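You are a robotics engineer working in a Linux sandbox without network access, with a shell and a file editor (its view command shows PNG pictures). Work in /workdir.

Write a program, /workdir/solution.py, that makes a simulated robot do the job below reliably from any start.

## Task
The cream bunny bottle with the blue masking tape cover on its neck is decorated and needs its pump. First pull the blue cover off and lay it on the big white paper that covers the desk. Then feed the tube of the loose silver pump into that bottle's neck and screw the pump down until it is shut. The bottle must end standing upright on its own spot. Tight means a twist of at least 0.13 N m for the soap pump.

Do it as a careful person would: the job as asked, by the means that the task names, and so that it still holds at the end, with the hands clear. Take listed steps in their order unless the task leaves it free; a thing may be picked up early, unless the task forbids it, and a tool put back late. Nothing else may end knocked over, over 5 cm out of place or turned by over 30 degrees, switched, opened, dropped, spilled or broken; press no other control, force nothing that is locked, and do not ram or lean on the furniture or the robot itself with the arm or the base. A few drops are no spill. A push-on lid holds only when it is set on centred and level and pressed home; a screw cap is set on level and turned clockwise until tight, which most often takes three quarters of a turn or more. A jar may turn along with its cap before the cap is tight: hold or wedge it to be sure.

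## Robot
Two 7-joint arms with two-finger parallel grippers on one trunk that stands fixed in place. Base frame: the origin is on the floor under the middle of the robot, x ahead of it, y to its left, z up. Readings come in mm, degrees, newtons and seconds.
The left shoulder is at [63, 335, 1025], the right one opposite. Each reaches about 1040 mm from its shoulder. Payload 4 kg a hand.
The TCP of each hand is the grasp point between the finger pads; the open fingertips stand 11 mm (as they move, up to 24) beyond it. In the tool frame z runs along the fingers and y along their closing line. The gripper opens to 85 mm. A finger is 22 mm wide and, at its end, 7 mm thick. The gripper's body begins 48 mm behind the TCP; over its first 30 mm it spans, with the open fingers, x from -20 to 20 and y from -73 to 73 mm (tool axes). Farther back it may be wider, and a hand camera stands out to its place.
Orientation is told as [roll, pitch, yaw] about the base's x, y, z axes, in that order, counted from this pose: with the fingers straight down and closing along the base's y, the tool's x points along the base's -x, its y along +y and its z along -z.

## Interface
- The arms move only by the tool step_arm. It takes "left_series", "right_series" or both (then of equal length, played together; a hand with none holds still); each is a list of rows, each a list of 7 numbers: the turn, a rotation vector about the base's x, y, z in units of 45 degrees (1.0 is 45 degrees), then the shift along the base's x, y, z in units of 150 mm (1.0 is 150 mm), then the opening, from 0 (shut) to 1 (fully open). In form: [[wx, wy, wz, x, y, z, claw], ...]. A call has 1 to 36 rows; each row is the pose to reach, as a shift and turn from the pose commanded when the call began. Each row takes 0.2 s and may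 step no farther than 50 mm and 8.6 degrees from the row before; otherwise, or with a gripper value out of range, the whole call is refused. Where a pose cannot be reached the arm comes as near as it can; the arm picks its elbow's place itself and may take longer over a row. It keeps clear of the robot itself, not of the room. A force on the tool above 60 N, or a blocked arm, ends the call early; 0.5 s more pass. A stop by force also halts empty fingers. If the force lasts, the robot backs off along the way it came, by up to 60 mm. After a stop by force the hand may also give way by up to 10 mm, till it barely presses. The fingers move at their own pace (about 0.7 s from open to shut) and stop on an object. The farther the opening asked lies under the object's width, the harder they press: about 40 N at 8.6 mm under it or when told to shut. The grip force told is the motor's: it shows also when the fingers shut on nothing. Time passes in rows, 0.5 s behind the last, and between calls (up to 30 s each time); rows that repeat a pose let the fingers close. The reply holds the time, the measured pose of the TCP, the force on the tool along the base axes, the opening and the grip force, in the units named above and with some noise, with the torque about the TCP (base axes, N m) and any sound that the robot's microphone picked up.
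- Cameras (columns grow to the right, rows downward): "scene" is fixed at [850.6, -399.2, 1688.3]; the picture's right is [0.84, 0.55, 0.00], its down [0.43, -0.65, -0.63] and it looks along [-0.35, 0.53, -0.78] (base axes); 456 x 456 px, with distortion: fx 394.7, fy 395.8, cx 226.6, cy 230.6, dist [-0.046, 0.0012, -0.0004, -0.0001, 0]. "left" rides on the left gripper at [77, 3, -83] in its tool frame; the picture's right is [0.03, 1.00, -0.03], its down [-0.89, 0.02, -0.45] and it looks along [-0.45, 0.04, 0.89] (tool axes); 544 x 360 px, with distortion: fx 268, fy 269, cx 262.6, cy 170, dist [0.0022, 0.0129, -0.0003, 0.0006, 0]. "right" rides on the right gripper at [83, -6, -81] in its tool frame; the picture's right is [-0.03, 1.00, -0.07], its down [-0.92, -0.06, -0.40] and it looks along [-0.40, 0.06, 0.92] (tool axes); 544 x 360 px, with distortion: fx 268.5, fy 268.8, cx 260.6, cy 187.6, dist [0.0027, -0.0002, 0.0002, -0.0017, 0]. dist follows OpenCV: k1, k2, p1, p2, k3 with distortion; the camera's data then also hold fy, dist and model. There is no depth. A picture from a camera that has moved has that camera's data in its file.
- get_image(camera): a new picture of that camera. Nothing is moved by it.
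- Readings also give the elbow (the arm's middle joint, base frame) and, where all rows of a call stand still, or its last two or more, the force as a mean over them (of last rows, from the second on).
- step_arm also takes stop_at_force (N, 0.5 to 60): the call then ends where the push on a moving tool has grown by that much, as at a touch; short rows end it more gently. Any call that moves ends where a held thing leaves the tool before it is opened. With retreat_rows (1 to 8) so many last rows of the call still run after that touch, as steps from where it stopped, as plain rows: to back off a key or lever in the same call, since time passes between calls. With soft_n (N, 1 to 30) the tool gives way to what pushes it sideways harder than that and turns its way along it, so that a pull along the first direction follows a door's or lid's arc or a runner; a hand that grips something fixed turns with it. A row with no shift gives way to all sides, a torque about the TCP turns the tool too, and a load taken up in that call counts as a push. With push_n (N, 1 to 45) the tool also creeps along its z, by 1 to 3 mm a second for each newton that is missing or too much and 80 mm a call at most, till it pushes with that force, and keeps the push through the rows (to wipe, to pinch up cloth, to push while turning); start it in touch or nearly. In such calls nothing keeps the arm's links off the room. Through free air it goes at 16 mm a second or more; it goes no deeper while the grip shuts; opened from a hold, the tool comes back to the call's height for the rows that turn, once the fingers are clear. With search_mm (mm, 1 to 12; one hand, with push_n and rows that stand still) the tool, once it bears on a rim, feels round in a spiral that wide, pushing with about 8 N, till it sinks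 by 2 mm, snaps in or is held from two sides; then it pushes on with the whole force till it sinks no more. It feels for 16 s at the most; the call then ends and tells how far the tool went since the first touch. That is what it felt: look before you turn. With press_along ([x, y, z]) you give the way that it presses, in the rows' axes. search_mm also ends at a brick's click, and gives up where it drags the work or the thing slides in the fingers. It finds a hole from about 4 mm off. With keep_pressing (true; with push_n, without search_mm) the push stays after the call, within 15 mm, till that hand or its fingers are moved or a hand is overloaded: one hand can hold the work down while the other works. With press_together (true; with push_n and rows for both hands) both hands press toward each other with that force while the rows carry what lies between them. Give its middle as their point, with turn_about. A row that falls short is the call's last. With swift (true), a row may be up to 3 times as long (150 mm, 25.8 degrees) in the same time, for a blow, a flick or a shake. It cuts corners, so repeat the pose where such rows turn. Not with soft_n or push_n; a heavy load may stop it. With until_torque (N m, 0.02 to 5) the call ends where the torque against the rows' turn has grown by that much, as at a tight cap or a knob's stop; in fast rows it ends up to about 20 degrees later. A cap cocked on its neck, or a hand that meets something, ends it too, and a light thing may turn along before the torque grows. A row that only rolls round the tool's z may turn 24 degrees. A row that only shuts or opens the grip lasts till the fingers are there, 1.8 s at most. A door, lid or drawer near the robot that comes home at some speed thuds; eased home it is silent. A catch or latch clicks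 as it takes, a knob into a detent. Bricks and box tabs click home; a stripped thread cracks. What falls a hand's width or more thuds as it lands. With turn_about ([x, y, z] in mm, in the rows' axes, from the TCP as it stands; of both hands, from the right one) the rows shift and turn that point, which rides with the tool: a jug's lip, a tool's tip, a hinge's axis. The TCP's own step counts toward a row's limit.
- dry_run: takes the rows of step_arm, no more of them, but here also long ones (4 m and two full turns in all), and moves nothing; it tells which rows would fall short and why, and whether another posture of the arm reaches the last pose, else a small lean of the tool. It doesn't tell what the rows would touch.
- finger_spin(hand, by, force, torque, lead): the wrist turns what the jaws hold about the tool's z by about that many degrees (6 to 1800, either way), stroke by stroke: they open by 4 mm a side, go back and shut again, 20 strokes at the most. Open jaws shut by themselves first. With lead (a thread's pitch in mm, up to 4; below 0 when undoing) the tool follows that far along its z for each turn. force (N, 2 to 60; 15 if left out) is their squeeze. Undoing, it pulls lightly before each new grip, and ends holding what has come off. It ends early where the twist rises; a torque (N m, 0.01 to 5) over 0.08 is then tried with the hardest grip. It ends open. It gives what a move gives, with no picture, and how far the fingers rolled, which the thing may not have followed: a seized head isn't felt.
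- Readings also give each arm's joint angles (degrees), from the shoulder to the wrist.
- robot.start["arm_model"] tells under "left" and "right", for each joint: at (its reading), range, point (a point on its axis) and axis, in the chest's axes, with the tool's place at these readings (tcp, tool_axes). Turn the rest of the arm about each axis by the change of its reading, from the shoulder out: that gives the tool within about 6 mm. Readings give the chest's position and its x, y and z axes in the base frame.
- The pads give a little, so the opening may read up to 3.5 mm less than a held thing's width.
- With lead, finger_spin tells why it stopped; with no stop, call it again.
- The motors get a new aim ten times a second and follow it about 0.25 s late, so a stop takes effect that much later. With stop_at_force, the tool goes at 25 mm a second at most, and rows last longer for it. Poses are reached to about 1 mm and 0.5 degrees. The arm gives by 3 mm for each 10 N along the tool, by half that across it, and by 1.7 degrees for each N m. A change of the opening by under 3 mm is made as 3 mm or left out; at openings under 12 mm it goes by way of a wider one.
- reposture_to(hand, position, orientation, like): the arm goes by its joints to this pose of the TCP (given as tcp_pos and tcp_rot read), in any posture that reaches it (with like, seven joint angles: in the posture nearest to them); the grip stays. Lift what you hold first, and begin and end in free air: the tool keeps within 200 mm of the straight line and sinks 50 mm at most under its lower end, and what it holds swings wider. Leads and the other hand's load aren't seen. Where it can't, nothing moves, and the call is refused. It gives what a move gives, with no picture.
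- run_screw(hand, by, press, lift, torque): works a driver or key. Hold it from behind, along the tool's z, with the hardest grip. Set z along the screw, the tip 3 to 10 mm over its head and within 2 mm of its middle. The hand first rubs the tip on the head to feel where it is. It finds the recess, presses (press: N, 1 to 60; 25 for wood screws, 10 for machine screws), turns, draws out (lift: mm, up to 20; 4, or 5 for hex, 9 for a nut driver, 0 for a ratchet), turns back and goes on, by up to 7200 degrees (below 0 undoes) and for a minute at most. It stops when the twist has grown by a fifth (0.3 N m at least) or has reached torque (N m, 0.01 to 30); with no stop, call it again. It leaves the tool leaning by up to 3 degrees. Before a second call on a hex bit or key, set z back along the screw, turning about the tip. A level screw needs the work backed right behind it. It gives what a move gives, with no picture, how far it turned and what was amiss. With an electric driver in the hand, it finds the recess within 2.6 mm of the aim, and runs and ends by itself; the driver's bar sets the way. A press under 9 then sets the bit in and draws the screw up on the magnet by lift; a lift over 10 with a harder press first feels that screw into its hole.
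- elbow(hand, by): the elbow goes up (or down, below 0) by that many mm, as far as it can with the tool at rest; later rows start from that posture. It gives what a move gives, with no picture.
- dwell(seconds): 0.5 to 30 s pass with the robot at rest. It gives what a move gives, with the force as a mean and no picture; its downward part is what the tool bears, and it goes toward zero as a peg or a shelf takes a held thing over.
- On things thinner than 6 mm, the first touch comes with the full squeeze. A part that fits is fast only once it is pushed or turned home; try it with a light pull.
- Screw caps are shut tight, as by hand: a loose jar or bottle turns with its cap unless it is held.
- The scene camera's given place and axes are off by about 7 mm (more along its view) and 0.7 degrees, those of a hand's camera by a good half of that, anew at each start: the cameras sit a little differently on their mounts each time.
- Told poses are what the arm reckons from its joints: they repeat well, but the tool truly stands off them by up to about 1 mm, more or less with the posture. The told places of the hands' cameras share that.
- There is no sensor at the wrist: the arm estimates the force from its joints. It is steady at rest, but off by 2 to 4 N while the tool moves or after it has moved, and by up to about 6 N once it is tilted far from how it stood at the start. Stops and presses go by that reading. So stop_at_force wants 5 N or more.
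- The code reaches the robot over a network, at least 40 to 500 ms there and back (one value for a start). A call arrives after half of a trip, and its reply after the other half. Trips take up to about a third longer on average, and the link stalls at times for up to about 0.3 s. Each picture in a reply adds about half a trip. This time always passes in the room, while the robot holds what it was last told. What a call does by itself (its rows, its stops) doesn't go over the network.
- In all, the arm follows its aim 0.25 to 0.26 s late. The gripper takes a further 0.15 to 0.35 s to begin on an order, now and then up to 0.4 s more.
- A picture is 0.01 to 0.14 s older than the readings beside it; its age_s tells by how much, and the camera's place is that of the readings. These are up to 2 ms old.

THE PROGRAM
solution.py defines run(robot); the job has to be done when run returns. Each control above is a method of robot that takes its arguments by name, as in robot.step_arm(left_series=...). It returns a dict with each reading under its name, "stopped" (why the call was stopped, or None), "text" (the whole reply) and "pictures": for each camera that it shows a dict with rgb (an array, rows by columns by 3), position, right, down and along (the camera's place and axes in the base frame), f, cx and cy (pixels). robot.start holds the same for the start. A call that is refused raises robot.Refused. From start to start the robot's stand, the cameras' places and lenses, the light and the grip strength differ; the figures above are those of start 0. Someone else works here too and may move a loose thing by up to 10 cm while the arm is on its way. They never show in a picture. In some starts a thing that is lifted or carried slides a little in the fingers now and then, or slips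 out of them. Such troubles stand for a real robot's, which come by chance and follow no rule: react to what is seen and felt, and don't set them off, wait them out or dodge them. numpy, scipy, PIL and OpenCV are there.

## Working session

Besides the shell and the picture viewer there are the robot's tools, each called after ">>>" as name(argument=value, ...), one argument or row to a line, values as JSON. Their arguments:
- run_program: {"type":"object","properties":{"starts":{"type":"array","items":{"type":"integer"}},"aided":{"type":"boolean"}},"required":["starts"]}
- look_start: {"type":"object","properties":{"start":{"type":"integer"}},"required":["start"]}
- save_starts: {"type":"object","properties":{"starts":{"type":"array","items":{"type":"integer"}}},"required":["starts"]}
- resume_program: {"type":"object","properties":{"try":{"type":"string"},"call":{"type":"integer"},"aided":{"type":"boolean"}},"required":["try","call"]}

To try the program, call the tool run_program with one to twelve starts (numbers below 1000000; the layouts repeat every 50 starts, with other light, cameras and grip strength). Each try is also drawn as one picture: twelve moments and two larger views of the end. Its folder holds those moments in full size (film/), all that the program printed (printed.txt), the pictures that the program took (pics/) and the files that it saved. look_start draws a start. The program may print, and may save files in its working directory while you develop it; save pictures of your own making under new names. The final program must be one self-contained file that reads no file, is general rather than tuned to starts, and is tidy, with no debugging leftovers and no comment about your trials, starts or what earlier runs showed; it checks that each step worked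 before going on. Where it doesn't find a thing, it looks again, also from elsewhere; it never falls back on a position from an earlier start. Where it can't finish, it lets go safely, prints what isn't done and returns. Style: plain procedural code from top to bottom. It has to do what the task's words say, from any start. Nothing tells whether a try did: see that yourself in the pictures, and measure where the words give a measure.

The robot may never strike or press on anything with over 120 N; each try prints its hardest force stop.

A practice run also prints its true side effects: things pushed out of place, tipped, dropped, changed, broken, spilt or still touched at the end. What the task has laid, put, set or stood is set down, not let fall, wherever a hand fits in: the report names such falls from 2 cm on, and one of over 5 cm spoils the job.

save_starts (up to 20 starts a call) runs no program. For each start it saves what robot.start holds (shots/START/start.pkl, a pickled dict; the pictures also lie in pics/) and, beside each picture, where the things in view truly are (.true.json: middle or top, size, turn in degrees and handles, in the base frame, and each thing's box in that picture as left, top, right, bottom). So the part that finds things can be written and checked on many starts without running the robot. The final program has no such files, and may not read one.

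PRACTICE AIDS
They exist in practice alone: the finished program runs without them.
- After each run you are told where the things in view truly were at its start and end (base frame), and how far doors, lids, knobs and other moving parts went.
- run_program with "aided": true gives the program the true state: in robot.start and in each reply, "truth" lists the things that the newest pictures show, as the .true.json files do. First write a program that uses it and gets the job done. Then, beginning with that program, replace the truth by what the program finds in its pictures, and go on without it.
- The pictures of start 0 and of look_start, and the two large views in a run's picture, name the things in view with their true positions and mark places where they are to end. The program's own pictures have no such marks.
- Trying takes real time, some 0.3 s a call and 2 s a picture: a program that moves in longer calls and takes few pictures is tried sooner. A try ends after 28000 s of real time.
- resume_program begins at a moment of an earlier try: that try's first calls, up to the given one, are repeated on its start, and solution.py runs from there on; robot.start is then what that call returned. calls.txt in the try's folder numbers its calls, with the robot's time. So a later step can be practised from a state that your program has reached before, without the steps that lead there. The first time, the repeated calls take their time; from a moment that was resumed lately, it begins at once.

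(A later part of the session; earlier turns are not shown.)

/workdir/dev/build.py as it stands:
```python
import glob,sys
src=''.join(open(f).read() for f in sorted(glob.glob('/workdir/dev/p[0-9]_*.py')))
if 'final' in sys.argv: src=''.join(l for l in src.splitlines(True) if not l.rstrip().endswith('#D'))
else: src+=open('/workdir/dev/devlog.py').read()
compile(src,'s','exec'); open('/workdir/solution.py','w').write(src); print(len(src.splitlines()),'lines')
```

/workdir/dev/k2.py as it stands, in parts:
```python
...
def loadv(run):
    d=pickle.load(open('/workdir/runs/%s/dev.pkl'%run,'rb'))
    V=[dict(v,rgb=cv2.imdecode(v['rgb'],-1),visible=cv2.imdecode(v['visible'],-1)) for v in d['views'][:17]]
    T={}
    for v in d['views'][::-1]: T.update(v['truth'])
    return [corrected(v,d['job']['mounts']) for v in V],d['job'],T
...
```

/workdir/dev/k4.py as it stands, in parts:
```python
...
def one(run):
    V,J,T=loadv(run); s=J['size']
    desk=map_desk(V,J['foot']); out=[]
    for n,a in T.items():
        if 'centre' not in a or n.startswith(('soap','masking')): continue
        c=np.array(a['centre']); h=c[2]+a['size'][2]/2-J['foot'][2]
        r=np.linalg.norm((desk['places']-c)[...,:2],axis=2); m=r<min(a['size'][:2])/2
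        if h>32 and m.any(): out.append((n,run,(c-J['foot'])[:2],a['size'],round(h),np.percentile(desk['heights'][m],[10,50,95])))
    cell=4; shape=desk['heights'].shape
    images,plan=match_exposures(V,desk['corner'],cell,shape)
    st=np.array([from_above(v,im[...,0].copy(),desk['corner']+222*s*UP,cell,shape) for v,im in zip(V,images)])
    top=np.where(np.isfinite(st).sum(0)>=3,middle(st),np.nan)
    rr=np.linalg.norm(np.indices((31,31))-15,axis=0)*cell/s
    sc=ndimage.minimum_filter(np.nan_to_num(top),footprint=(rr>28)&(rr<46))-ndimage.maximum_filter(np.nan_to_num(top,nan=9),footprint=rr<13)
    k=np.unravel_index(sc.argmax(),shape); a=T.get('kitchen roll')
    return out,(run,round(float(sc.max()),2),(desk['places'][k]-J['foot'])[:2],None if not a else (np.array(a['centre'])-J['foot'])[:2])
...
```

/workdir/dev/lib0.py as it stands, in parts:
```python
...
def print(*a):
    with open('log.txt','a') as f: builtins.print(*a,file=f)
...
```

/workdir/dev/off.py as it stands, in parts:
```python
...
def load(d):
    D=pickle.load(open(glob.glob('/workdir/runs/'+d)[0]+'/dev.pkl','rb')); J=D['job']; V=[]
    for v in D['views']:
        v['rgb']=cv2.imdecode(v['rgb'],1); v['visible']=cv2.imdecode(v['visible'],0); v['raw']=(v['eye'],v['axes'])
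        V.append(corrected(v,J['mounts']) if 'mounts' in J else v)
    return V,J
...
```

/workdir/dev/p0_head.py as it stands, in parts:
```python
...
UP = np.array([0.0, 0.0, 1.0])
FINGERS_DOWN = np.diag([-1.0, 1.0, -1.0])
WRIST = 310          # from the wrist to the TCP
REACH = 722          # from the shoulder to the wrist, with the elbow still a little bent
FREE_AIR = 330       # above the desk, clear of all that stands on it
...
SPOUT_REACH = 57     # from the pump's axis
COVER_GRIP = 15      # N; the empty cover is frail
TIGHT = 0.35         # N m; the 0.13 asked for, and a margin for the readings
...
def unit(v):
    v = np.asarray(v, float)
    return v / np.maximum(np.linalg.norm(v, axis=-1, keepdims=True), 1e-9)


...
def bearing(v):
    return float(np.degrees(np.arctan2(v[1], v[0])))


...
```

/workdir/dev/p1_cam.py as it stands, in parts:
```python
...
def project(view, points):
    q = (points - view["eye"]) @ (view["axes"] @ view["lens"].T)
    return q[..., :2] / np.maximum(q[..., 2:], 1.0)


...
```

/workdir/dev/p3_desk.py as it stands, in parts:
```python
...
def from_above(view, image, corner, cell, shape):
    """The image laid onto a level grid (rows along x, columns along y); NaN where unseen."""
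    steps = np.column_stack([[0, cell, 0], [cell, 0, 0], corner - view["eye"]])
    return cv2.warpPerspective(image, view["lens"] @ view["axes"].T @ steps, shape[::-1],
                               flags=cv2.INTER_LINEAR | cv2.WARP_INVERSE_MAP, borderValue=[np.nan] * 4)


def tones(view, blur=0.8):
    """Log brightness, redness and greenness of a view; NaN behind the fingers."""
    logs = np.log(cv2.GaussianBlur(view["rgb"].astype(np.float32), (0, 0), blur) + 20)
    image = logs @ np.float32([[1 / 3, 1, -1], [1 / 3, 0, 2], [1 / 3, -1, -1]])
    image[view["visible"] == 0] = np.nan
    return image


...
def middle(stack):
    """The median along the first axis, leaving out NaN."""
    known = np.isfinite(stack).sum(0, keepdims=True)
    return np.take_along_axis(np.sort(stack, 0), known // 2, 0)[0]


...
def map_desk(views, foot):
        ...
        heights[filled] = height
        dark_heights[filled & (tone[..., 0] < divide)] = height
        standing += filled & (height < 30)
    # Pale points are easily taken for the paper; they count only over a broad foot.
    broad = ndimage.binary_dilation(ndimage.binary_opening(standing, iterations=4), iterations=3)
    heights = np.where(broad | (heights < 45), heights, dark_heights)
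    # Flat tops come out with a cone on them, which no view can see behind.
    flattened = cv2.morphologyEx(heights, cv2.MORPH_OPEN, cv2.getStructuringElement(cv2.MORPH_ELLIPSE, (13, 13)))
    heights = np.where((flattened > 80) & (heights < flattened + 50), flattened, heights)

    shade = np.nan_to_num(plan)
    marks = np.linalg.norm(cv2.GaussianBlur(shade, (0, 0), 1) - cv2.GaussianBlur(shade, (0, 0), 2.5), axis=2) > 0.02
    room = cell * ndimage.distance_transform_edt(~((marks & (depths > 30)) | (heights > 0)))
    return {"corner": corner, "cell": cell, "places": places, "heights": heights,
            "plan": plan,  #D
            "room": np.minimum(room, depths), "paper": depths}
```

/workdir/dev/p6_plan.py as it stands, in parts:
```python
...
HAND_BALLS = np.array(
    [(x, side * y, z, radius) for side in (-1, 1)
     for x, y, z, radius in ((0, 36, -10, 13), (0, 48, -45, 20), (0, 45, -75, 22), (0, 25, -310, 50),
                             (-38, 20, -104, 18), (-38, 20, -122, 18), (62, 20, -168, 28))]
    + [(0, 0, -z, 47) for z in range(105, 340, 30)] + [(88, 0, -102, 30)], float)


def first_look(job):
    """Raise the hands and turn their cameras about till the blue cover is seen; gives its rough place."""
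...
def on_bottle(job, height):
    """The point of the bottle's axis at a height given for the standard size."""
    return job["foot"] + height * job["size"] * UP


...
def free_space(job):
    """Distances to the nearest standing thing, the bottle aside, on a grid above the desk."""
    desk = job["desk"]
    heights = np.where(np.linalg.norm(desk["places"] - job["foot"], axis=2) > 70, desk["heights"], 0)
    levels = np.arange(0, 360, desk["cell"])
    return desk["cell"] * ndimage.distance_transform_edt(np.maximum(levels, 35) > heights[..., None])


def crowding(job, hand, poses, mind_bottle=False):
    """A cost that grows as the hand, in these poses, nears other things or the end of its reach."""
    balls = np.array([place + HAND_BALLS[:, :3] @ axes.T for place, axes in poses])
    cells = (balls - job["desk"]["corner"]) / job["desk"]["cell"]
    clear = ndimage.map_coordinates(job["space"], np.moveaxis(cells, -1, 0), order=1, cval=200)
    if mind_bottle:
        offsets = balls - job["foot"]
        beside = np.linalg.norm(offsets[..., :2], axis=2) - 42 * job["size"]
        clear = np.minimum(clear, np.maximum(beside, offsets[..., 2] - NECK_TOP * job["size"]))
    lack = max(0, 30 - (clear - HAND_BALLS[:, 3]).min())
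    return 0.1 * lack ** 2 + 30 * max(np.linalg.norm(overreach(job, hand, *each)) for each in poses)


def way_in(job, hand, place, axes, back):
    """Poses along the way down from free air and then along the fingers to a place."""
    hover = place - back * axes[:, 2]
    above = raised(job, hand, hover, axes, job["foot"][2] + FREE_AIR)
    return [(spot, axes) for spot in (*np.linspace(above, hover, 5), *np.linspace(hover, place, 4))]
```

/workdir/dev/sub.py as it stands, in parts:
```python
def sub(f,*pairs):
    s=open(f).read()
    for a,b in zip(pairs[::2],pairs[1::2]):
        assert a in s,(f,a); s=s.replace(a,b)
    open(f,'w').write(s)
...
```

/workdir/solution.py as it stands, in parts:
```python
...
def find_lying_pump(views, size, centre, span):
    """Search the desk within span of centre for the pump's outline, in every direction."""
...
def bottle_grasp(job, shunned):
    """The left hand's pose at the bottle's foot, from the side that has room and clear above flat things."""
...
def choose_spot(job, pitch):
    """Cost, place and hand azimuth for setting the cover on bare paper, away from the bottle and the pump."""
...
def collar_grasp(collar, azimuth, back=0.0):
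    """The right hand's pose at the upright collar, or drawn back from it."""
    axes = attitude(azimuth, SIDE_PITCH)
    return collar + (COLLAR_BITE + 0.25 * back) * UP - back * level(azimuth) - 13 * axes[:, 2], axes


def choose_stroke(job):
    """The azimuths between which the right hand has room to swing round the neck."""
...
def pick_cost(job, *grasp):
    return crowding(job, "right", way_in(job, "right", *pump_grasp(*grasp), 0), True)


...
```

```bash
cd /workdir && sed -i "s/if 'centre' not in a or/if 'centre' not in a or 'size' not in a or/; s/Pool(4)/Pool(2)/" dev/k4.py; time OMP_NUM_THREADS=1 python3 dev/k4.py
```

```text
chalk paint jar 022_start75 [268. 269.] [58.0, 57.0, 101.0] 100 [0. 0. 0.]
chalk paint jar 025_start79 [319. 312.] [65.0, 63.0, 111.0] 110 [0. 0. 0.]
chalk paint jar 029_start56 [244. 268.] [58.0, 57.0, 100.0] 100 [0. 0. 0.]
chalk paint jar 029_start88 [313. 306.] [65.0, 63.0, 111.0] 111 [0. 0. 0.]
cotton swab 018_start10 [152. 341.] [6.0, 6.0, 75.0] 42 [0. 0. 0.]
cotton swab 018_start24 [130. 332.] [5.0, 5.0, 77.0] 41 [0. 0. 0.]
cotton swab 018_start33 [ 98. 363.] [5.0, 5.0, 68.0] 36 [0. 0. 0.]
cotton swab 018_start49 [154. 388.] [5.0, 5.0, 68.0] 36 [0. 0. 0.]
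cotton swab 019_start62 [191. 333.] [5.0, 5.0, 76.0] 41 [0. 0. 0.]
cotton swab 019_start63 [179. 368.] [6.0, 6.0, 77.0] 42 [0. 0. 0.]
cotton swab 019_start90 [217. 339.] [5.0, 5.0, 75.0] 41 [0. 0. 0.]
cotton swab 022_start68 [172. 414.] [5.0, 5.0, 85.0] 46 [0. 0. 0.]
cotton swab 022_start70 [123. 347.] [5.0, 5.0, 73.0] 40 [0. 0. 0.]
cotton swab 022_start73 [185. 303.] [5.0, 5.0, 71.0] 37 [0. 0. 0.]
cotton swab 022_start74 [128. 333.] [5.0, 5.0, 77.0] 41 [0. 0. 0.]
cotton swab 025_start77 [153. 396.] [6.0, 6.0, 77.0] 41 [0. 0. 0.]
cotton swab 025_start79 [201. 354.] [6.0, 6.0, 87.0] 46 [0. 0. 0.]
cotton swab 025_start81 [152. 361.] [6.0, 6.0, 81.0] 42 [0. 0. 0.]
cotton swab 025_start83 [ 96. 363.] [5.0, 5.0, 68.0] 35 [0. 0. 0.]
cotton swab 025_start84 [ 91. 340.] [5.0, 5.0, 68.0] 35 [0. 0. 0.]
cotton swab 028_start64 [ 99. 382.] [5.0, 5.0, 72.0] 38 [0. 0. 0.]
cotton swab 028_start67 [114. 386.] [6.0, 6.0, 82.0] 43 [0. 0. 0.]
cotton swab 028_start71 [180. 285.] [5.0, 5.0, 74.0] 39 [0. 0. 0.]
cotton swab 028_start86 [ 49. 382.] [5.0, 5.0, 72.0] 37 [0. 0. 0.]
cotton swab 029_start14 [ 99. 381.] [5.0, 5.0, 72.0] 39 [0. 0. 0.]
cotton swab 029_start53 [134. 332.] [5.0, 5.0, 78.0] 41 [0. 0. 0.]
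cotton swab 029_start57 [148. 328.] [5.0, 5.0, 73.0] 38 [0. 0. 0.]
cotton swab 029_start72 [119. 364.] [5.0, 5.0, 78.0] 42 [0. 0. 0.]
cotton swab 029_start88 [239. 385.] [6.0, 6.0, 83.0] 44 [0. 0. 0.]
cotton swab 032_start94 [113. 403.] [5.0, 5.0, 72.0] 38 [0. 0. 0.]
cotton swab 033_start103 [132. 332.] [5.0, 5.0, 78.0] 42 [0. 0. 0.]
cotton swab 033_start107 [147. 327.] [5.0, 5.0, 73.0] 40 [0. 0. 0.]
cotton swab 033_start112 [191. 335.] [5.0, 5.0, 76.0] 40 [0. 0. 0.]
cotton swab 033_start113 [180. 368.] [6.0, 6.0, 77.0] 41 [0. 0. 0.]
frog money bank 018_start33 [159. 210.] [126.0, 86.0, 108.0] 108 [10. 58. 98.]
frog money bank 018_start49 [-157.  171.] [118.0, 85.0, 102.0] 101 [  0.  66. 101.]
frog money bank 019_start62 [-211. -357.] [124.0, 86.0, 106.0] 105 [  0.  74. 106.]
frog money bank 022_start68 [-258. -382.] [130.0, 87.0, 106.0] 106 [  0.  74. 114.]
frog money bank 025_start76 [-188. -400.] [131.0, 90.0, 115.0] 115 [ 26.  74. 114.]
frog money bank 025_start77 [ 340. -227.] [130.0, 94.0, 113.0] 208 [0. 0. 0.]
frog money bank 025_start83 [-194.    8.] [126.0, 86.0, 108.0] 106 [ 0. 66. 98.]
frog money bank 025_start84 [ 326. -131.] [126.0, 81.0, 102.0] 186 [0. 0. 0.]
frog money bank 028_start71 [ 326. -209.] [115.0, 87.0, 95.0] 170 [0. 0. 0.]
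frog money bank 032_start94 [-201.   45.] [123.0, 89.0, 107.0] 106 [ 0. 74. 82.]
frog money bank 033_start112 [-212. -357.] [124.0, 86.0, 106.0] 104 [ 0. 66. 98.]
frog money bank 033_start92 [ 182. -273.] [136.0, 94.0, 110.0] 109 [26. 66. 98.]
frog money bank 033_start98 [ 165. -232.] [120.0, 83.0, 106.0] 106 [42. 66. 90.]
frog money bank 033_start99 [217. 185.] [118.0, 85.0, 102.0] 102 [18. 58. 82.]
funnel 018_start49 [  -1. -369.] [123.0, 105.0, 113.0] 114 [ 18.  50. 106.]
funnel 019_start62 [142. 237.] [124.0, 106.0, 112.0] 112 [0. 0. 0.]
funnel 019_start63 [ 214. -182.] [142.0, 121.0, 129.0] 130 [0. 0. 0.]
funnel 022_start73 [-138. -389.] [124.0, 106.0, 123.0] 122 [18. 50. 98.]
funnel 025_start79 [ 186. -241.] [133.0, 113.0, 138.0] 138 [0. 0. 0.]
funnel 025_start80 [101. 228.] [141.0, 120.0, 123.0] 123 [0. 0. 0.]
funnel 028_start64 [-264. -392.] [119.0, 101.0, 110.0] 109 [10. 50. 90.]
funnel 028_start86 [-164. -390.] [127.0, 108.0, 113.0] 112 [10. 42. 98.]
funnel 029_start14 [-264. -393.] [119.0, 101.0, 110.0] 110 [18. 50. 90.]
funnel 029_start56 [-199.  -22.] [120.0, 103.0, 110.0] 109 [10. 42. 96.]
funnel 033_start112 [142. 239.] [124.0, 106.0, 112.0] 111 [0. 0. 0.]
funnel 033_start113 [ 204. -198.] [142.0, 121.0, 129.0] 129 [0. 0. 0.]
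funnel 033_start114 [-264. -393.] [119.0, 101.0, 110.0] 109 [18. 50. 98.]
funnel 033_start92 [122. 265.] [144.0, 123.0, 133.0] 131 [0. 0. 0.]
funnel 033_start99 [ -69. -341.] [123.0, 105.0, 113.0] 112 [ 0. 42. 90.]
glitter jar 025_start87 [ 229. -143.] [75.0, 75.0, 126.0] 125 [ 34.  66. 106.]
glitter jar lid 025_start87 [ 229. -143.] [74.0, 74.0, 15.0] 129 [ 42.  66. 106.]
glue bottle 019_start55 [308. 182.] [32.0, 32.0, 86.0] 86 [0. 0. 0.]
glue bottle 022_start66 [310. 157.] [31.0, 31.0, 84.0] 84 [0. 0. 0.]
glue bottle 025_start84 [311. 155.] [31.0, 31.0, 84.0] 83 [0. 0. 0.]
glue bottle 030_start59 [299. 174.] [31.0, 31.0, 83.0] 83 [ 0.  0. 10.]
glue bottle 032_start105 [309. 181.] [32.0, 32.0, 86.0] 87 [0. 0. 0.]
glue bottle 033_start109 [299. 173.] [31.0, 31.0, 83.0] 84 [ 0.  0. 10.]
glue bottle cap 019_start55 [308. 182.] [27.0, 27.0, 22.0] 97 [0. 0. 0.]
glue bottle cap 030_start59 [299. 174.] [26.0, 26.0, 21.0] 93 [0. 0. 2.]
glue bottle cap 032_start105 [309. 181.] [27.0, 27.0, 22.0] 98 [0. 0. 0.]
glue bottle cap 033_start109 [299. 173.] [26.0, 26.0, 21.0] 94 [0. 0. 0.]
kitchen roll 018_start0 [184. 169.] [120.0, 120.0, 246.0] 246 [0. 0. 0.]
kitchen roll 019_start55 [174. 230.] [107.0, 107.0, 221.0] 220 [0. 0. 0.]
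kitchen roll 022_start65 [-323. -349.] [121.0, 121.0, 248.0] 247 [0. 0. 0.]
kitchen roll 022_start66 [ 54. 189.] [104.0, 104.0, 214.0] 214 [0. 0. 0.]
kitchen roll 022_start68 [ 143. -230.] [117.0, 117.0, 241.0] 242 [0. 0. 0.]
kitchen roll 022_start70 [ 107. -273.] [108.0, 108.0, 221.0] 222 [0. 0. 0.]
kitchen roll 025_start83 [-272. -326.] [104.0, 104.0, 214.0] 212 [0. 0. 0.]
kitchen roll 025_start87 [ 38. 277.] [117.0, 117.0, 241.0] 241 [0. 0. 0.]
kitchen roll 032_start105 [175. 228.] [107.0, 107.0, 221.0] 221 [0. 0. 0.]
marker pen cap 030_start59 [225. 398.] [11.0, 11.0, 40.0] 149 [74. 82. 82.]
paint jar lid 022_start75 [268. 269.] [58.0, 58.0, 14.0] 102 [0. 0. 0.]
paint jar lid 025_start79 [319. 312.] [64.0, 64.0, 16.0] 114 [0. 0. 0.]
paint jar lid 029_start56 [244. 268.] [58.0, 58.0, 14.0] 103 [0. 0. 0.]
paint jar lid 029_start88 [313. 306.] [64.0, 64.0, 16.0] 115 [0. 0. 0.]
paint jar lid 032_start94 [292. 291.] [56.0, 56.0, 14.0] 99 [0. 0. 0.]
paint jar lid 033_start98 [257. 321.] [58.0, 58.0, 14.0] 103 [0. 0. 0.]
paint pen cap 019_start52 [200. 522.] [11.0, 11.0, 51.0] 190 [26. 34. 34.]
paint pen cap 019_start55 [191. 527.] [10.0, 10.0, 45.0] 165 [26. 26. 32.]
paint pen cap 032_start105 [192. 525.] [10.0, 10.0, 45.0] 166 [21. 34. 40.]
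paint pen cap 033_start102 [199. 522.] [11.0, 11.0, 51.0] 191 [34. 42. 50.]
rinse water jar 022_start65 [ 286. -529.] [84.0, 84.0, 99.0] 98 [ 0. 18. 34.]
rinse water jar 025_start76 [ 280. -452.] [76.0, 76.0, 91.0] 91 [ 0. 22. 50.]
rinse water jar 025_start79 [ 219. -485.] [78.0, 78.0, 95.0] 94 [42. 66. 90.]
rinse water jar 025_start80 [ 276. -428.] [78.0, 78.0, 93.0] 92 [ 0. 26. 58.]
rinse water jar 025_start81 [ 259. -440.] [76.0, 76.0, 88.0] 86 [10. 42. 74.]
rinse water jar 025_start87 [ 211. -440.] [86.0, 86.0, 90.0] 89 [50. 66. 82.]
rinse water jar 028_start64 [ 203. -414.] [75.0, 75.0, 80.0] 79 [42. 58. 82.]
rinse water jar 029_start14 [ 203. -415.] [75.0, 75.0, 80.0] 80 [50. 58. 82.]
rinse water jar 029_start56 [ 239. -334.] [74.0, 74.0, 88.0] 87 [ 0. 50. 66.]
rinse water jar 029_start69 [ 258. -401.] [82.0, 82.0, 87.0] 87 [ 0. 34. 66.]
rinse water jar 029_start88 [ 251. -464.] [84.0, 84.0, 88.0] 88 [18. 50. 74.]
rinse water jar 033_start109 [ 257. -354.] [65.0, 65.0, 77.0] 77 [18. 42. 66.]
rinse water jar 033_start111 [ 214. -407.] [68.0, 68.0, 92.0] 91 [50. 66. 90.]
rinse water jar 033_start114 [ 203. -415.] [75.0, 75.0, 80.0] 79 [50. 58. 82.]
rinse water jar 033_start82 [ 231. -525.] [79.0, 79.0, 89.0] 89 [26. 50. 74.]
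rinse water jar 033_start92 [ 310. -488.] [80.0, 80.0, 95.0] 93 [ 0. 10. 18.]
rinse water jar 033_start98 [ 207. -470.] [73.0, 73.0, 78.0] 78 [42. 58. 82.]
scalloped paper plate 018_start0 [-71. 546.] [175.0, 185.0, 10.0] 58 [  0.  42. 106.]
scalloped paper plate 018_start28 [-62. 552.] [172.0, 182.0, 10.0] 57 [  0.  42. 106.]
sealer jar 018_start10 [309. 226.] [64.0, 64.0, 109.0] 110 [ 0.  0. 10.]
sealer jar 019_start52 [287. 249.] [59.0, 59.0, 102.0] 103 [ 0. 10. 34.]
sealer jar 019_start61 [319. 236.] [60.0, 60.0, 103.0] 103 [0. 0. 0.]
sealer jar 022_start73 [317. 192.] [59.0, 59.0, 102.0] 101 [0. 0. 0.]
sealer jar 025_start83 [308. 213.] [58.0, 58.0, 99.0] 98 [ 0.  0. 10.]
sealer jar 025_start85 [328. 272.] [66.0, 66.0, 113.0] 114 [0. 0. 0.]
sealer jar 028_start86 [311. 264.] [60.0, 60.0, 102.0] 101 [ 0.  0. 10.]
sealer jar 029_start57 [302. 228.] [60.0, 60.0, 103.0] 102 [ 0.  0. 18.]
sealer jar 030_start59 [268. 246.] [57.0, 57.0, 98.0] 97 [ 0. 26. 50.]
sealer jar 032_start94 [321. 224.] [57.0, 57.0, 98.0] 97 [0. 0. 0.]
sealer jar 033_start102 [286. 249.] [59.0, 59.0, 102.0] 103 [ 0. 10. 34.]
sealer jar 033_start107 [301. 227.] [60.0, 60.0, 103.0] 104 [ 0.  0. 18.]
sealer jar 033_start109 [268. 245.] [57.0, 57.0, 98.0] 99 [ 0. 26. 50.]
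sealer jar 033_start111 [320. 238.] [60.0, 60.0, 103.0] 102 [0. 0. 0.]
sealer jar lid 018_start10 [309. 226.] [58.0, 58.0, 16.0] 114 [ 0.  0. 10.]
sealer jar lid 018_start33 [310. 213.] [53.0, 53.0, 14.0] 101 [ 0.  0. 10.]
sealer jar lid 019_start52 [287. 249.] [55.0, 55.0, 15.0] 105 [ 0. 10. 34.]
sealer jar lid 019_start55 [305. 268.] [55.0, 55.0, 15.0] 104 [0. 0. 0.]
sealer jar lid 019_start61 [319. 236.] [55.0, 55.0, 15.0] 106 [0. 0. 0.]
sealer jar lid 019_start62 [310. 196.] [53.0, 53.0, 14.0] 101 [ 0.  0. 10.]
sealer jar lid 022_start66 [289. 224.] [53.0, 53.0, 14.0] 102 [ 0.  0. 26.]
sealer jar lid 022_start73 [317. 192.] [55.0, 55.0, 15.0] 104 [0. 0. 0.]
sealer jar lid 025_start83 [308. 213.] [53.0, 53.0, 14.0] 100 [ 0.  0. 10.]
sealer jar lid 025_start84 [301. 233.] [53.0, 53.0, 14.0] 100 [ 0.  0. 18.]
sealer jar lid 028_start86 [311. 264.] [55.0, 55.0, 15.0] 105 [ 0.  0. 10.]
sealer jar lid 029_start57 [302. 228.] [55.0, 55.0, 15.0] 105 [ 0.  0. 18.]
sealer jar lid 030_start59 [268. 246.] [53.0, 53.0, 14.0] 100 [ 5. 26. 50.]
sealer jar lid 032_start105 [306. 267.] [55.0, 55.0, 15.0] 105 [0. 0. 0.]
sealer jar lid 032_start94 [321. 224.] [52.0, 52.0, 14.0] 100 [0. 0. 0.]
sealer jar lid 033_start102 [286. 249.] [55.0, 55.0, 15.0] 106 [ 0. 10. 34.]
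sealer jar lid 033_start107 [301. 227.] [55.0, 55.0, 15.0] 107 [ 0.  0. 18.]
sealer jar lid 033_start109 [268. 245.] [53.0, 53.0, 14.0] 102 [ 9. 26. 50.]
sealer jar lid 033_start111 [320. 238.] [55.0, 55.0, 15.0] 105 [0. 0. 0.]
sealer jar lid 033_start112 [310. 198.] [53.0, 53.0, 14.0] 100 [0. 0. 4.]
wood stain jar 018_start0 [ 238. -148.] [69.0, 69.0, 123.0] 122 [26. 58. 90.]
wood stain jar 033_start82 [ 239. -197.] [75.0, 75.0, 132.0] 133 [26. 58. 98.]
wood stain jar lid 018_start0 [ 238. -148.] [68.0, 68.0, 14.0] 126 [31. 58. 90.]
wood stain jar lid 033_start82 [ 239. -197.] [74.0, 74.0, 15.0] 136 [26. 58. 98.]
wrapped napkin pack 018_start28 [-35. 563.] [125.0, 125.0, 30.0] 64 [ 0. 18. 82.]
wrapped napkin pack 019_start58 [  2. 539.] [120.0, 120.0, 27.0] 59 [  0.  42. 106.]
wrapped napkin pack 022_start68 [ 18. 549.] [131.0, 131.0, 29.0] 65 [ 0. 42. 98.]
wrapped napkin pack 025_start76 [-52. 535.] [124.0, 124.0, 27.0] 62 [ 0. 42. 98.]
wrapped napkin pack 025_start79 [  9. 555.] [132.0, 132.0, 30.0] 65 [ 0. 42. 98.]
wrapped napkin pack 025_start80 [ -1. 555.] [124.0, 124.0, 28.0] 62 [ 0. 26. 90.]
wrapped napkin pack 025_start81 [-27. 553.] [126.0, 126.0, 29.0] 63 [ 0. 34. 90.]
wrapped napkin pack 025_start85 [-55. 556.] [132.0, 132.0, 29.0] 66 [ 0. 18. 82.]
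wrapped napkin pack 028_start67 [-58. 546.] [131.0, 131.0, 29.0] 63 [  0.  42. 106.]
wrapped napkin pack 029_start69 [  7. 554.] [123.0, 123.0, 28.0] 64 [  0.  42. 106.]
wrapped napkin pack 032_start78 [-34. 562.] [125.0, 125.0, 30.0] 65 [  0.  34. 106.]
wrapped napkin pack 033_start92 [-23. 545.] [126.0, 126.0, 28.0] 61 [  0.  42. 106.]
369
025_start83 1.34 [-276. -328.] [-272. -326.]
019_start90 1.27 [-240. -388.] [-240. -391.]
022_start65 1.17 [-324. -348.] [-323. -349.]
018_start40 1.16 [-240. -392.] [-241. -392.]
029_start56 1.07 [-192. -344.] [-192. -343.]
029_start72 1.04 [-272. -336.] [-271. -334.]
018_start33 1.03 [-236.   12.] [-235.   15.]
028_start64 1.02 [-192.   16.] [-189.   19.]
019_start54 0.98 [ -36. -364.] [ -31. -363.]
029_start14 0.96 [-192.   16.] [-188.   18.]
033_start114 0.94 [-192.   16.] [-189.   18.]
033_start82 0.94 [-116. -356.] [-113. -354.]
025_start87 0.88 [ 36. 272.] [ 38. 277.]
022_start68 0.83 [ 144. -232.] [ 143. -230.]
022_start70 0.82 [ 104. -272.] [ 107. -273.]
018_start0 0.76 [180. 168.] [184. 169.]
022_start66 0.75 [ 52. 188.] [ 54. 189.]
032_start105 0.73 [176. 228.] [175. 228.]
019_start55 0.51 [172. 228.] [174. 230.]
019_start61 0.15 [232. 516.] None
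025_start85 0.09 [ 40. 556.] None
029_start53 0.04 [ 256. -600.] None
033_start113 0.02 [296. 432.] None
022_start73 0.01 [-220.  556.] None
025_start76 -0.0 [ 296. -160.] None
019_start62 -0.0 [-460. -120.] None
033_start112 -0.01 [ -16. -220.] None
033_start99 -0.01 [ 88. 200.] None
028_start86 -0.01 [-460.  -80.] None
022_start74 -0.01 [-276.  536.] None
[] 58
real	1m55.022s
user	3m20.608s
sys	0m2.920s
```

```bash
cd /workdir && mkdir -p dev/bak034 && cp dev/p?_*.py dev/bak034/ && cat dev/sub.py && grep -n "map_desk" dev/p*.py && python3 - <<'E'
import pickle,numpy as np
J=pickle.load(open('runs/033_start82/dev.pkl','rb'))['job']
P=np.array(J['model']['right']['point']); print(np.round(P), np.linalg.norm(P[3]-P[1]), np.linalg.norm(P[5]-P[3]))
E
cat > dev/k5.py <<'E'
import sys; sys.path.insert(0,'/workdir/dev')
from k2 import *
rows=[]
for run in sys.argv[1:]:
    V,J,T=loadv(run); a=T['funnel']; c=np.array(a['centre'])
    print(run,J['size'],np.array(a['size'])/J['size'],a.get('tilt'))
    ims=[]
    for v in V:
        p=project(v,c); k=110/200*np.linalg.norm(c-v['eye'])/v['lens'][0,0]
        ims.append(cv2.warpAffine(v['rgb'][:,:,::-1].copy(),np.array([[k,0,55-k*p[0]],[0,k,55-k*p[1]]]),(110,110)))
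    rows.append(np.hstack(ims))
cv2.imwrite('/workdir/dev/t.png',np.vstack(rows))
E
python3 dev/k5.py 019_start62 019_start63 025_start79 025_start80 033_start92 029_start56
```

```text
def sub(f,*pairs):
    s=open(f).read()
    for a,b in zip(pairs[::2],pairs[1::2]):
        assert a in s,(f,a); s=s.replace(a,b)
    open(f,'w').write(s)
def between(f,a,b,new):
    s=open(f).read(); i=s.index(a); j=s.index(b,i) if b else len(s); open(f,'w').write(s[:i]+new+s[j:])
dev/p3_desk.py:75:def map_desk(views, foot):
dev/p6_plan.py:59:    job["desk"] = map_desk(views, job["foot"])
[[  60. -330. -128.]
 [  60. -335.    0.]
 [ 116. -347.  202.]
 [ 170. -348.  406.]
 [ 340. -227.  408.]
 [ 428. -168.  409.]
 [ 428. -168.  242.]] 420.77884927833526 314.4645926014565
019_start62 0.9636234411393567 [129. 110. 116.] 0
019_start63 1.0835662057502664 [131. 112. 119.] 0
025_start79 1.0980397188406197 [121. 103. 126.] 0
025_start80 1.1044378688009522 [128. 109. 111.] 0
033_start92 1.07476812086517 [134. 114. 124.] 0
029_start56 0.98565921236312 [122. 104. 112.] 0
```

View /workdir/dev/t.png

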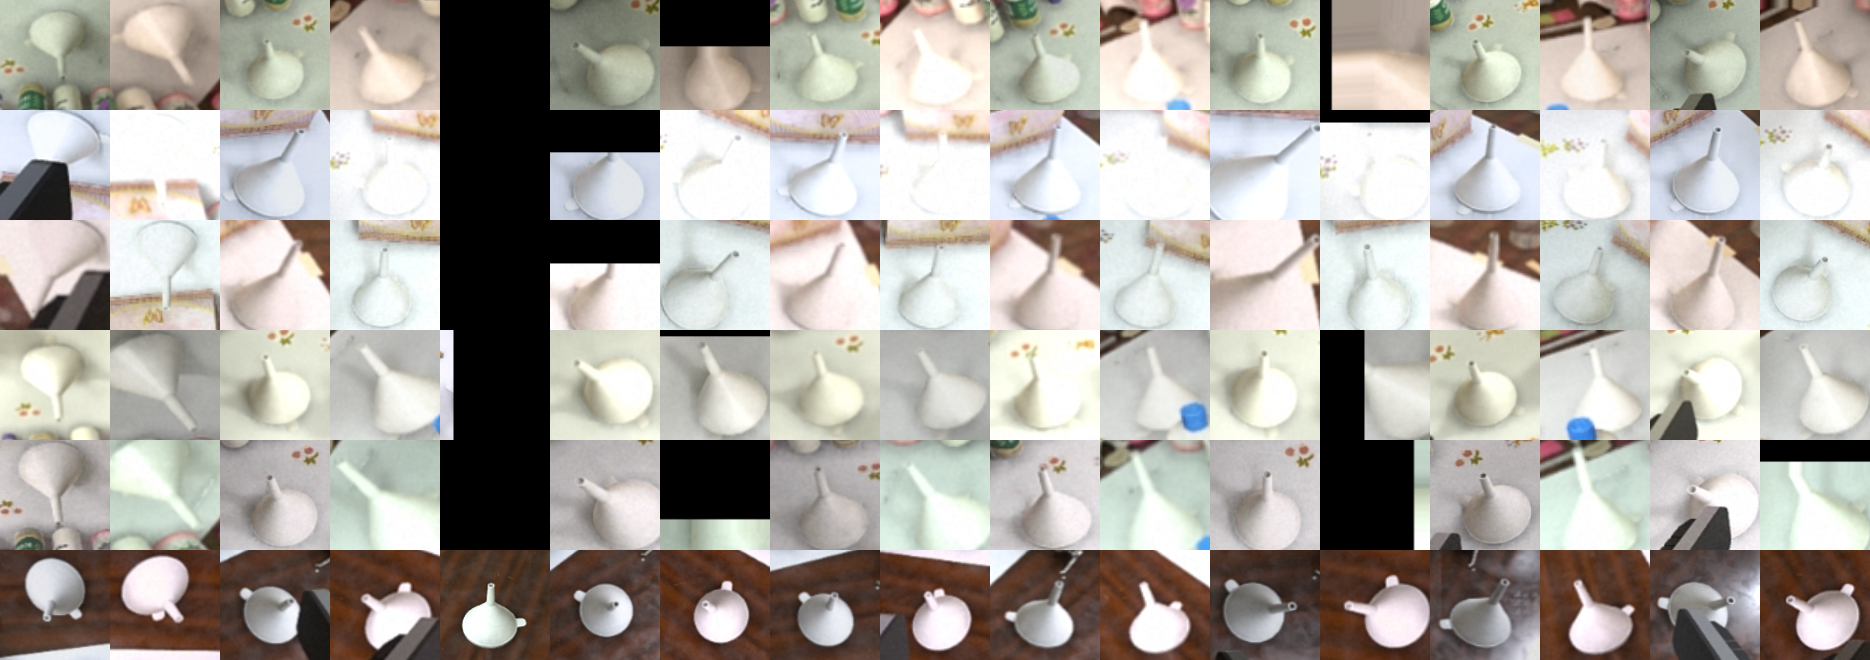

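```bash
cd /workdir && cat > dev/k6.py <<'E'
import sys; sys.path.insert(0,'/workdir/dev')
from k2 import *
from multiprocessing import Pool
def one(run):
    V,J,T=loadv(run); s=J['size']; foot=J['foot']
    corner, cell, shape = foot - [460, 600, 0], 4, (190, 290)
    field=seen=0
    for view in V:
        flat=from_above(view,tones(view),corner+2*UP,2,(380,580))[...,0].copy()
        slope=cv2.Sobel(flat,-1,0,1)+1j*cv2.Sobel(flat,-1,1,0)
        e=slope**2/(np.abs(slope)**2+0.01)
        field,seen=field+np.nan_to_num(e),seen+np.isfinite(e)
    field=field/np.maximum(seen,6)
    from scipy.signal import fftconvolve
    g=2*((np.indices((81,81))-40)*np.array([1,1j])[:,None,None]).sum(0)
    best=[]
    for r in np.arange(48,61,1.5)*s:
        ring=np.exp(-((np.abs(g)-r)/2)**2); q=[]
        for k in range(4):
            w=ring*(np.abs(np.angle(g*1j**k))<=np.pi/4)
            q.append(fftconvolve(field,w*np.exp(-2j*np.angle(g))/w.sum(),'same').real)
        sc=np.min(q,0); k=np.unravel_index(sc.argmax(),sc.shape); best.append((round(float(sc.max()),2),round(r/s),tuple(2*np.array(k)-[460,600])))
    a=T.get('funnel'); b=max(best)
    return run,b[0],b[1],np.array(b[2]),None if not a else (np.array(a['centre'])-foot)[:2], None if 'kitchen roll' not in T else (np.array(T['kitchen roll']['centre'])-foot)[:2]
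if __name__=='__main__':
    R=pickle.load(open('/workdir/dev/cache/runlist.pkl','rb'))
    res=sorted(Pool(2).map(one,R),key=lambda r:-r[1])
    for i,x in enumerate(res):
        if i<28 or x[4] is not None: print(*x)
E
time OMP_NUM_THREADS=1 python3 dev/k6.py
```

```text
029_start56 0.73 54 [-208  -30] [-199.  -22.] [-192. -343.]
033_start99 0.55 56 [ -76 -348] [ -69. -341.] None
018_start49 0.49 56 [  -8 -376] [  -1. -369.] None
033_start114 0.49 56 [-272 -396] [-264. -393.] [-189.   18.]
028_start86 0.48 52 [-154 -386] [-164. -390.] None
029_start14 0.45 57 [-190   16] [-264. -393.] [-188.   18.]
018_start33 0.45 56 [-236   14] None [-235.   15.]
028_start64 0.45 56 [-272 -396] [-264. -392.] [-189.   19.]
022_start73 0.44 57 [-130 -384] [-138. -389.] None
019_start61 0.37 48 [-144 -530] None None
033_start111 0.36 48 [-142 -528] None None
022_start66 0.35 60 [ 118 -428] None [ 54. 189.]
022_start70 0.35 50 [  40 -390] None [ 107. -273.]
019_start54 0.34 50 [-174 -518] None [ -31. -363.]
033_start112 0.34 58 [ -26 -510] [142. 239.] None
030_start59 0.32 48 [ 202 -402] None None
019_start62 0.32 52 [126 240] [142. 237.] None
028_start67 0.32 54 [ 116 -426] None None
033_start113 0.32 56 [ -24 -430] [ 204. -198.] None
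018_start10 0.31 50 [  -6 -546] None None
019_start63 0.31 56 [ -24 -432] [ 214. -182.] None
025_start76 0.31 48 [ 198 -470] None None
025_start80 0.31 58 [112 238] [101. 228.] None
025_start85 0.31 60 [ 116 -432] None None
033_start92 0.31 56 [104 252] [122. 265.] None
025_start77 0.3 48 [ -50 -422] None None
025_start81 0.3 48 [  52 -418] None None
025_start83 0.3 60 [ 100 -444] None [-272. -326.]
025_start79 0.19 48 [-194  -48] [ 186. -241.] None
real	0m26.168s
user	0m39.143s
sys	0m6.910s
```

```bash
cd /workdir && python3 - <<'E'
import sys; sys.path.insert(0,'dev')
from sub import *
sub('dev/k6.py',"sc=np.min(q,0);","sc=np.min(q,0)*mask;","    best=[]\n","    best=[]; D=J['desk']; mask=np.kron((D['paper']>0)&(np.linalg.norm(D['places']-foot,axis=2)>90),np.ones((2,2)))\n","+0.01)","+0.003)","i<28","i<18")
E
time OMP_NUM_THREADS=1 python3 dev/k6.py
```

```text
019_start62 0.41 52 [126 238] [142. 237.] None
033_start92 0.39 54 [104 250] [122. 265.] None
033_start112 0.38 52 [126 238] [142. 239.] None
025_start80 0.37 60 [110 236] [101. 228.] None
033_start113 0.33 60 [ 198 -206] [ 204. -198.] None
033_start98 0.29 52 [ 198 -232] None None
025_start79 0.28 60 [ 174 -238] [ 186. -241.] None
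019_start54 0.27 51 [-32 148] None [ -31. -363.]
019_start63 0.27 60 [ 216 -196] [ 214. -182.] None
018_start33 0.25 58 [178 234] None [-235.   15.]
033_start102 0.24 52 [ 178 -230] None None
019_start52 0.22 60 [ 170 -230] None None
032_start105 0.21 51 [-66  88] None [175. 228.]
028_start67 0.2 48 [168 134] None None
018_start40 0.19 50 [-18 154] None [-241. -392.]
033_start82 0.19 60 [ -28 -290] None [-113. -354.]
033_start107 0.19 48 [ 110 -278] None None
033_start109 0.19 50 [162 398] None None
033_start114 0.17 51 [138 198] [-264. -393.] [-189.   18.]
029_start14 0.16 57 [-44 192] [-264. -393.] [-188.   18.]
018_start49 0.16 48 [78 82] [  -1. -369.] None
028_start64 0.16 56 [-46 192] [-264. -392.] [-189.   19.]
028_start86 0.16 48 [60 96] [-164. -390.] None
029_start56 0.14 48 [240 196] [-199.  -22.] [-192. -343.]
022_start73 0.14 48 [84 80] [-138. -389.] None
033_start99 0.12 59 [238 226] [ -69. -341.] None
real	0m24.559s
user	0m37.754s
sys	0m5.889s
```

```bash
cd /workdir && python3 - <<'E'
import sys; sys.path.insert(0,'dev')
from sub import *
sub('dev/p0_head.py',"WRIST = 310          # from the wrist to the TCP\n","UPPER_ARM = 421\nFOREARM = 314\nWRIST = 310          # from the wrist to the TCP\n",
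"COVER_GRIP = 15 ","ROLL_HEIGHT = 222    # of a kitchen roll, the tallest thing that may stand about\nROLL_RADIUS = 54\nCOVER_GRIP = 15 ")
sub('dev/p3_desk.py',"def map_desk(views, foot):",'''def find_roll(views, images, size, corner, cell, shape):
    """The cells under a kitchen roll, which is as pale as the paper but has a dark core in its top."""
    stack = np.array([from_above(v, image, corner + ROLL_HEIGHT * size * UP, cell, shape)[..., 0]
                      for v, image in zip(views, images)])
    top = np.where(np.isfinite(stack).sum(0) >= 3, middle(stack), np.nan)
    radii = np.linalg.norm(np.indices((37, 37)) - 18, axis=0) * cell / (ROLL_RADIUS * size)
    contrast = (ndimage.minimum_filter(np.nan_to_num(top), footprint=(radii > 0.52) & (radii < 0.85))
                - ndimage.maximum_filter(np.nan_to_num(top, nan=9), footprint=radii < 0.24))
    return ndimage.binary_dilation(contrast >= max(contrast.max(), 0.3), radii < 1.05)


def map_desk(views, foot, size):''',
"    heights = np.where((flattened > 80) & (heights < flattened + 50), flattened, heights)\n",
"    heights = np.where((flattened > 80) & (heights < flattened + 50), flattened, heights)\n    heights[find_roll(views, images, size, corner, cell, shape)] = ROLL_HEIGHT * size + cell\n")
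sub('dev/p6_plan.py','map_desk(views, job["foot"])','map_desk(views, job["foot"], job["size"])',
'''def crowding(job, hand, poses, mind_bottle=False):
    """A cost that grows as the hand, in these poses, nears other things or the end of its reach."""
    balls = np.array([place + HAND_BALLS[:, :3] @ axes.T for place, axes in poses])
''','''def arm_balls(job, hand, place, axes):
    """Middles of the balls that fill the hand and, with the elbow up, the forearm."""
    wrist = place - WRIST * axes[:, 2]
    back = job["chest"] + job["model"][hand]["point"][1] - wrist
    span = np.linalg.norm(back)
    along = min(FOREARM, (FOREARM ** 2 - UPPER_ARM ** 2 + span ** 2) / (2 * span))
    forearm = along * back / span + np.sqrt(FOREARM ** 2 - along ** 2) * unit(UP - back * back[2] / span ** 2)
    return np.vstack([place + HAND_BALLS[:, :3] @ axes.T, wrist + FOREARM_BALLS[:, :1] * forearm])


def crowding(job, hand, poses, mind_bottle=False):
    """A cost that grows as the arm, in these poses, nears other things or the end of its reach."""
    balls = np.array([arm_balls(job, hand, *each) for each in poses])
''',"(clear - HAND_BALLS[:, 3]).min()","(clear - np.r_[HAND_BALLS[:, 3], FOREARM_BALLS[:, 1]]).min()",
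"[(88, 0, -102, 30)], float)\n","[(88, 0, -102, 30)], float)\n# Balls (share of the way from the wrist to the elbow, radius) that fill the forearm.\nFOREARM_BALLS = np.array([(0.15, 55), (0.3, 55), (0.5, 55), (0.75, 55)])\n")
E
python3 dev/build.py final && cp solution.py dev/cand.py && cat > dev/k7.py <<'E'
import sys; sys.path.insert(0,'/workdir/dev')
import k2, cand as N, numpy as np, pickle
from multiprocessing import Pool
def plan(M,J):
    J['space']=M.free_space(J)
    p,a=M.bottle_grasp(J,[]); J['left azimuth']=M.bearing(a[:,2]); st=M.choose_stroke(J); sp=M.choose_spot(J,45)
    collar=M.on_bottle(J,M.COLLAR_SHUT)
    c=M.crowding(J,'right',[M.collar_grasp(collar,x,b) for x in np.linspace(*st,8) for b in (0,35,70)])
    return (round(J['left azimuth']),st,tuple(int(x) for x in (sp[1]-J['foot'])[:2]),sp[2]),(round(M.crowding(J,'left',M.way_in(J,'left',p,a,45))),round(c),round(sp[0]),round(M.pick_cost(J,*J['pump'])))
def one(run):
    V,J,T=k2.loadv(run); J['pump']=J.get('pump home') or k2.find_lying_pump(V,J['size'],J['foot']-[80,80,0],320)[:2]
    J['desk']=k2.map_desk(V,J['foot']); o=plan(k2,J)
    J['desk']=N.map_desk(V,J['foot'],J['size']); n=plan(N,J)
    return run,o,n,None if 'kitchen roll' not in T else (np.array(T['kitchen roll']['centre'])-J['foot'])[:2]
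if __name__=='__main__':
    R=pickle.load(open('/workdir/dev/cache/runlist.pkl','rb'))
    for x in Pool(2).map(one,R):
        if x[1][0]!=x[2][0] or x[3] is not None or max(x[2][1][:2])>20 or x[2][1][3]>20: print(*x)
E
time OMP_NUM_THREADS=1 python3 dev/k7.py
```

```text
1386 lines
018_start0 ((-78, (65.0, 14.0), (-16, -96), 30), (0, 2, 10, 23)) ((-78, (65.0, 14.0), (-16, -96), 30), (0, 2, 10, 23)) [184. 169.]
018_start10 ((-102, (68.0, 14.0), (-16, -96), 30), (25, 0, 10, 13)) ((-102, (68.0, 14.0), (-16, -96), 30), (25, 0, 10, 13)) None
029_start14 ((-64, (73.0, 49.0), (-4, -96), 30), (0, 2, 10, 0)) ((-64, (73.0, 49.0), (-4, -96), 30), (0, 2, 10, 0)) [-188.   18.]
018_start24 ((-72, (68.0, 14.0), (104, -108), 30), (0, 0, 15, 124)) ((-72, (68.0, 14.0), (104, -108), 30), (0, 0, 15, 124)) None
018_start28 ((-80, (78.0, 33.0), (-16, -96), 30), (0, 2, 10, 22)) ((-80, (78.0, 33.0), (-16, -96), 30), (0, 2, 10, 22)) None
018_start33 ((-66, (68.0, 38.0), (-4, -96), 30), (0, 0, 10, 0)) ((-66, (68.0, 38.0), (-4, -96), 30), (0, 0, 10, 0)) [-235.   15.]
018_start40 ((-88, (43.0, 22.0), (-28, -96), 30), (59, 30, 10, 0)) ((-88, (43.0, 22.0), (-28, -96), 30), (59, 30, 10, 0)) [-241. -392.]
019_start54 ((-78, (59.0, 11.0), (-4, -96), 30), (29, 0, 10, 8)) ((-78, (59.0, 11.0), (-4, -96), 30), (29, 0, 10, 8)) [ -31. -363.]
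019_start55 ((-80, (78.0, 27.0), (-4, -96), 30), (0, 1, 10, 0)) ((-80, (78.0, 27.0), (-4, -96), 30), (0, 1, 10, 0)) [174. 230.]
029_start56 ((-80, (33.0, 0.0), (-4, -108), 15), (0, 0, 12, 16)) ((-80, (39.0, 0.0), (-4, -108), 15), (0, 0, 12, 16)) [-192. -343.]
028_start64 ((-64, (73.0, 52.0), (-4, -96), 30), (0, 0, 10, 0)) ((-64, (73.0, 52.0), (-4, -96), 30), (0, 0, 10, 0)) [-189.   19.]
022_start65 ((-76, (64.0, 10.0), (-40, -84), 30), (0, 0, 10, 23)) ((-76, (31.0, 4.0), (-40, -84), 30), (0, 0, 10, 23)) [-323. -349.]
022_start66 ((-62, (63.0, 18.0), (-4, -96), 30), (0, 0, 10, 0)) ((-56, (63.0, 24.0), (-4, -96), 30), (1, 0, 10, 0)) [ 54. 189.]
022_start68 ((-80, (66.0, 12.0), (-16, -96), 30), (0, 0, 10, 14)) ((-80, (66.0, 12.0), (-16, -96), 30), (0, 0, 10, 14)) [ 143. -230.]
029_start69 ((-80, (66.0, 12.0), (-16, -96), 30), (0, 0, 10, 24)) ((-80, (66.0, 12.0), (-16, -96), 30), (0, 0, 10, 24)) None
022_start70 ((-72, (68.0, 14.0), (-28, -96), 30), (0, 0, 10, 0)) ((-72, (68.0, 14.0), (-28, -96), 30), (0, 0, 10, 0)) [ 107. -273.]
029_start72 ((-80, (33.0, 12.0), (-40, -84), 15), (0, 1, 10, 1)) ((-80, (33.0, 12.0), (-40, -84), 15), (0, 3, 10, 1)) [-271. -334.]
022_start74 ((-72, (65.0, 11.0), (104, -108), 30), (0, 0, 15, 127)) ((-72, (65.0, 11.0), (104, -108), 30), (0, 0, 15, 127)) None
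032_start78 ((-80, (78.0, 39.0), (-16, -96), 30), (0, 2, 10, 29)) ((-80, (78.0, 39.0), (-16, -96), 30), (0, 2, 10, 29)) None
025_start80 ((-80, (66.0, 12.0), (-16, -96), 30), (0, 0, 10, 23)) ((-80, (66.0, 12.0), (-16, -96), 30), (0, 0, 10, 23)) None
025_start81 ((-80, (78.0, 39.0), (-16, -96), 30), (0, 2, 10, 21)) ((-80, (78.0, 39.0), (-16, -96), 30), (0, 2, 10, 21)) None
033_start82 ((-76, (43.0, 22.0), (-40, -84), 30), (0, 0, 10, 19)) ((-76, (43.0, 22.0), (-40, -84), 30), (0, 0, 10, 19)) [-113. -354.]
025_start83 ((-66, (38.0, 14.0), (-4, -96), 30), (0, 0, 10, 0)) ((-66, (35.0, 14.0), (-4, -96), 30), (0, 27, 10, 0)) [-272. -326.]
025_start87 ((-76, (67.0, 13.0), (-16, -96), 30), (0, 0, 10, 17)) ((-64, (70.0, 16.0), (-16, -96), 30), (0, 0, 10, 17)) [ 38. 277.]
029_start88 ((-80, (66.0, 12.0), (-40, -84), 30), (0, 0, 10, 22)) ((-80, (66.0, 12.0), (-40, -84), 30), (0, 0, 10, 22)) None
019_start90 ((-88, (46.0, 25.0), (-28, -96), 30), (59, 17, 10, 9)) ((-88, (43.0, 22.0), (-28, -96), 30), (59, 29, 10, 9)) [-240. -391.]
032_start105 ((-80, (78.0, 24.0), (-4, -96), 30), (0, 2, 10, 0)) ((-80, (78.0, 24.0), (-4, -96), 30), (0, 2, 10, 0)) [175. 228.]
033_start114 ((-80, (72.0, 51.0), (-16, -96), 30), (0, 0, 12, 0)) ((-80, (72.0, 51.0), (-16, -96), 30), (0, 0, 12, 0)) [-189.   18.]
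real	7m52.451s
user	14m43.590s
sys	0m20.420s
```

```bash
cd /workdir && python3 dev/build.py
```

```text
1472 lines
```

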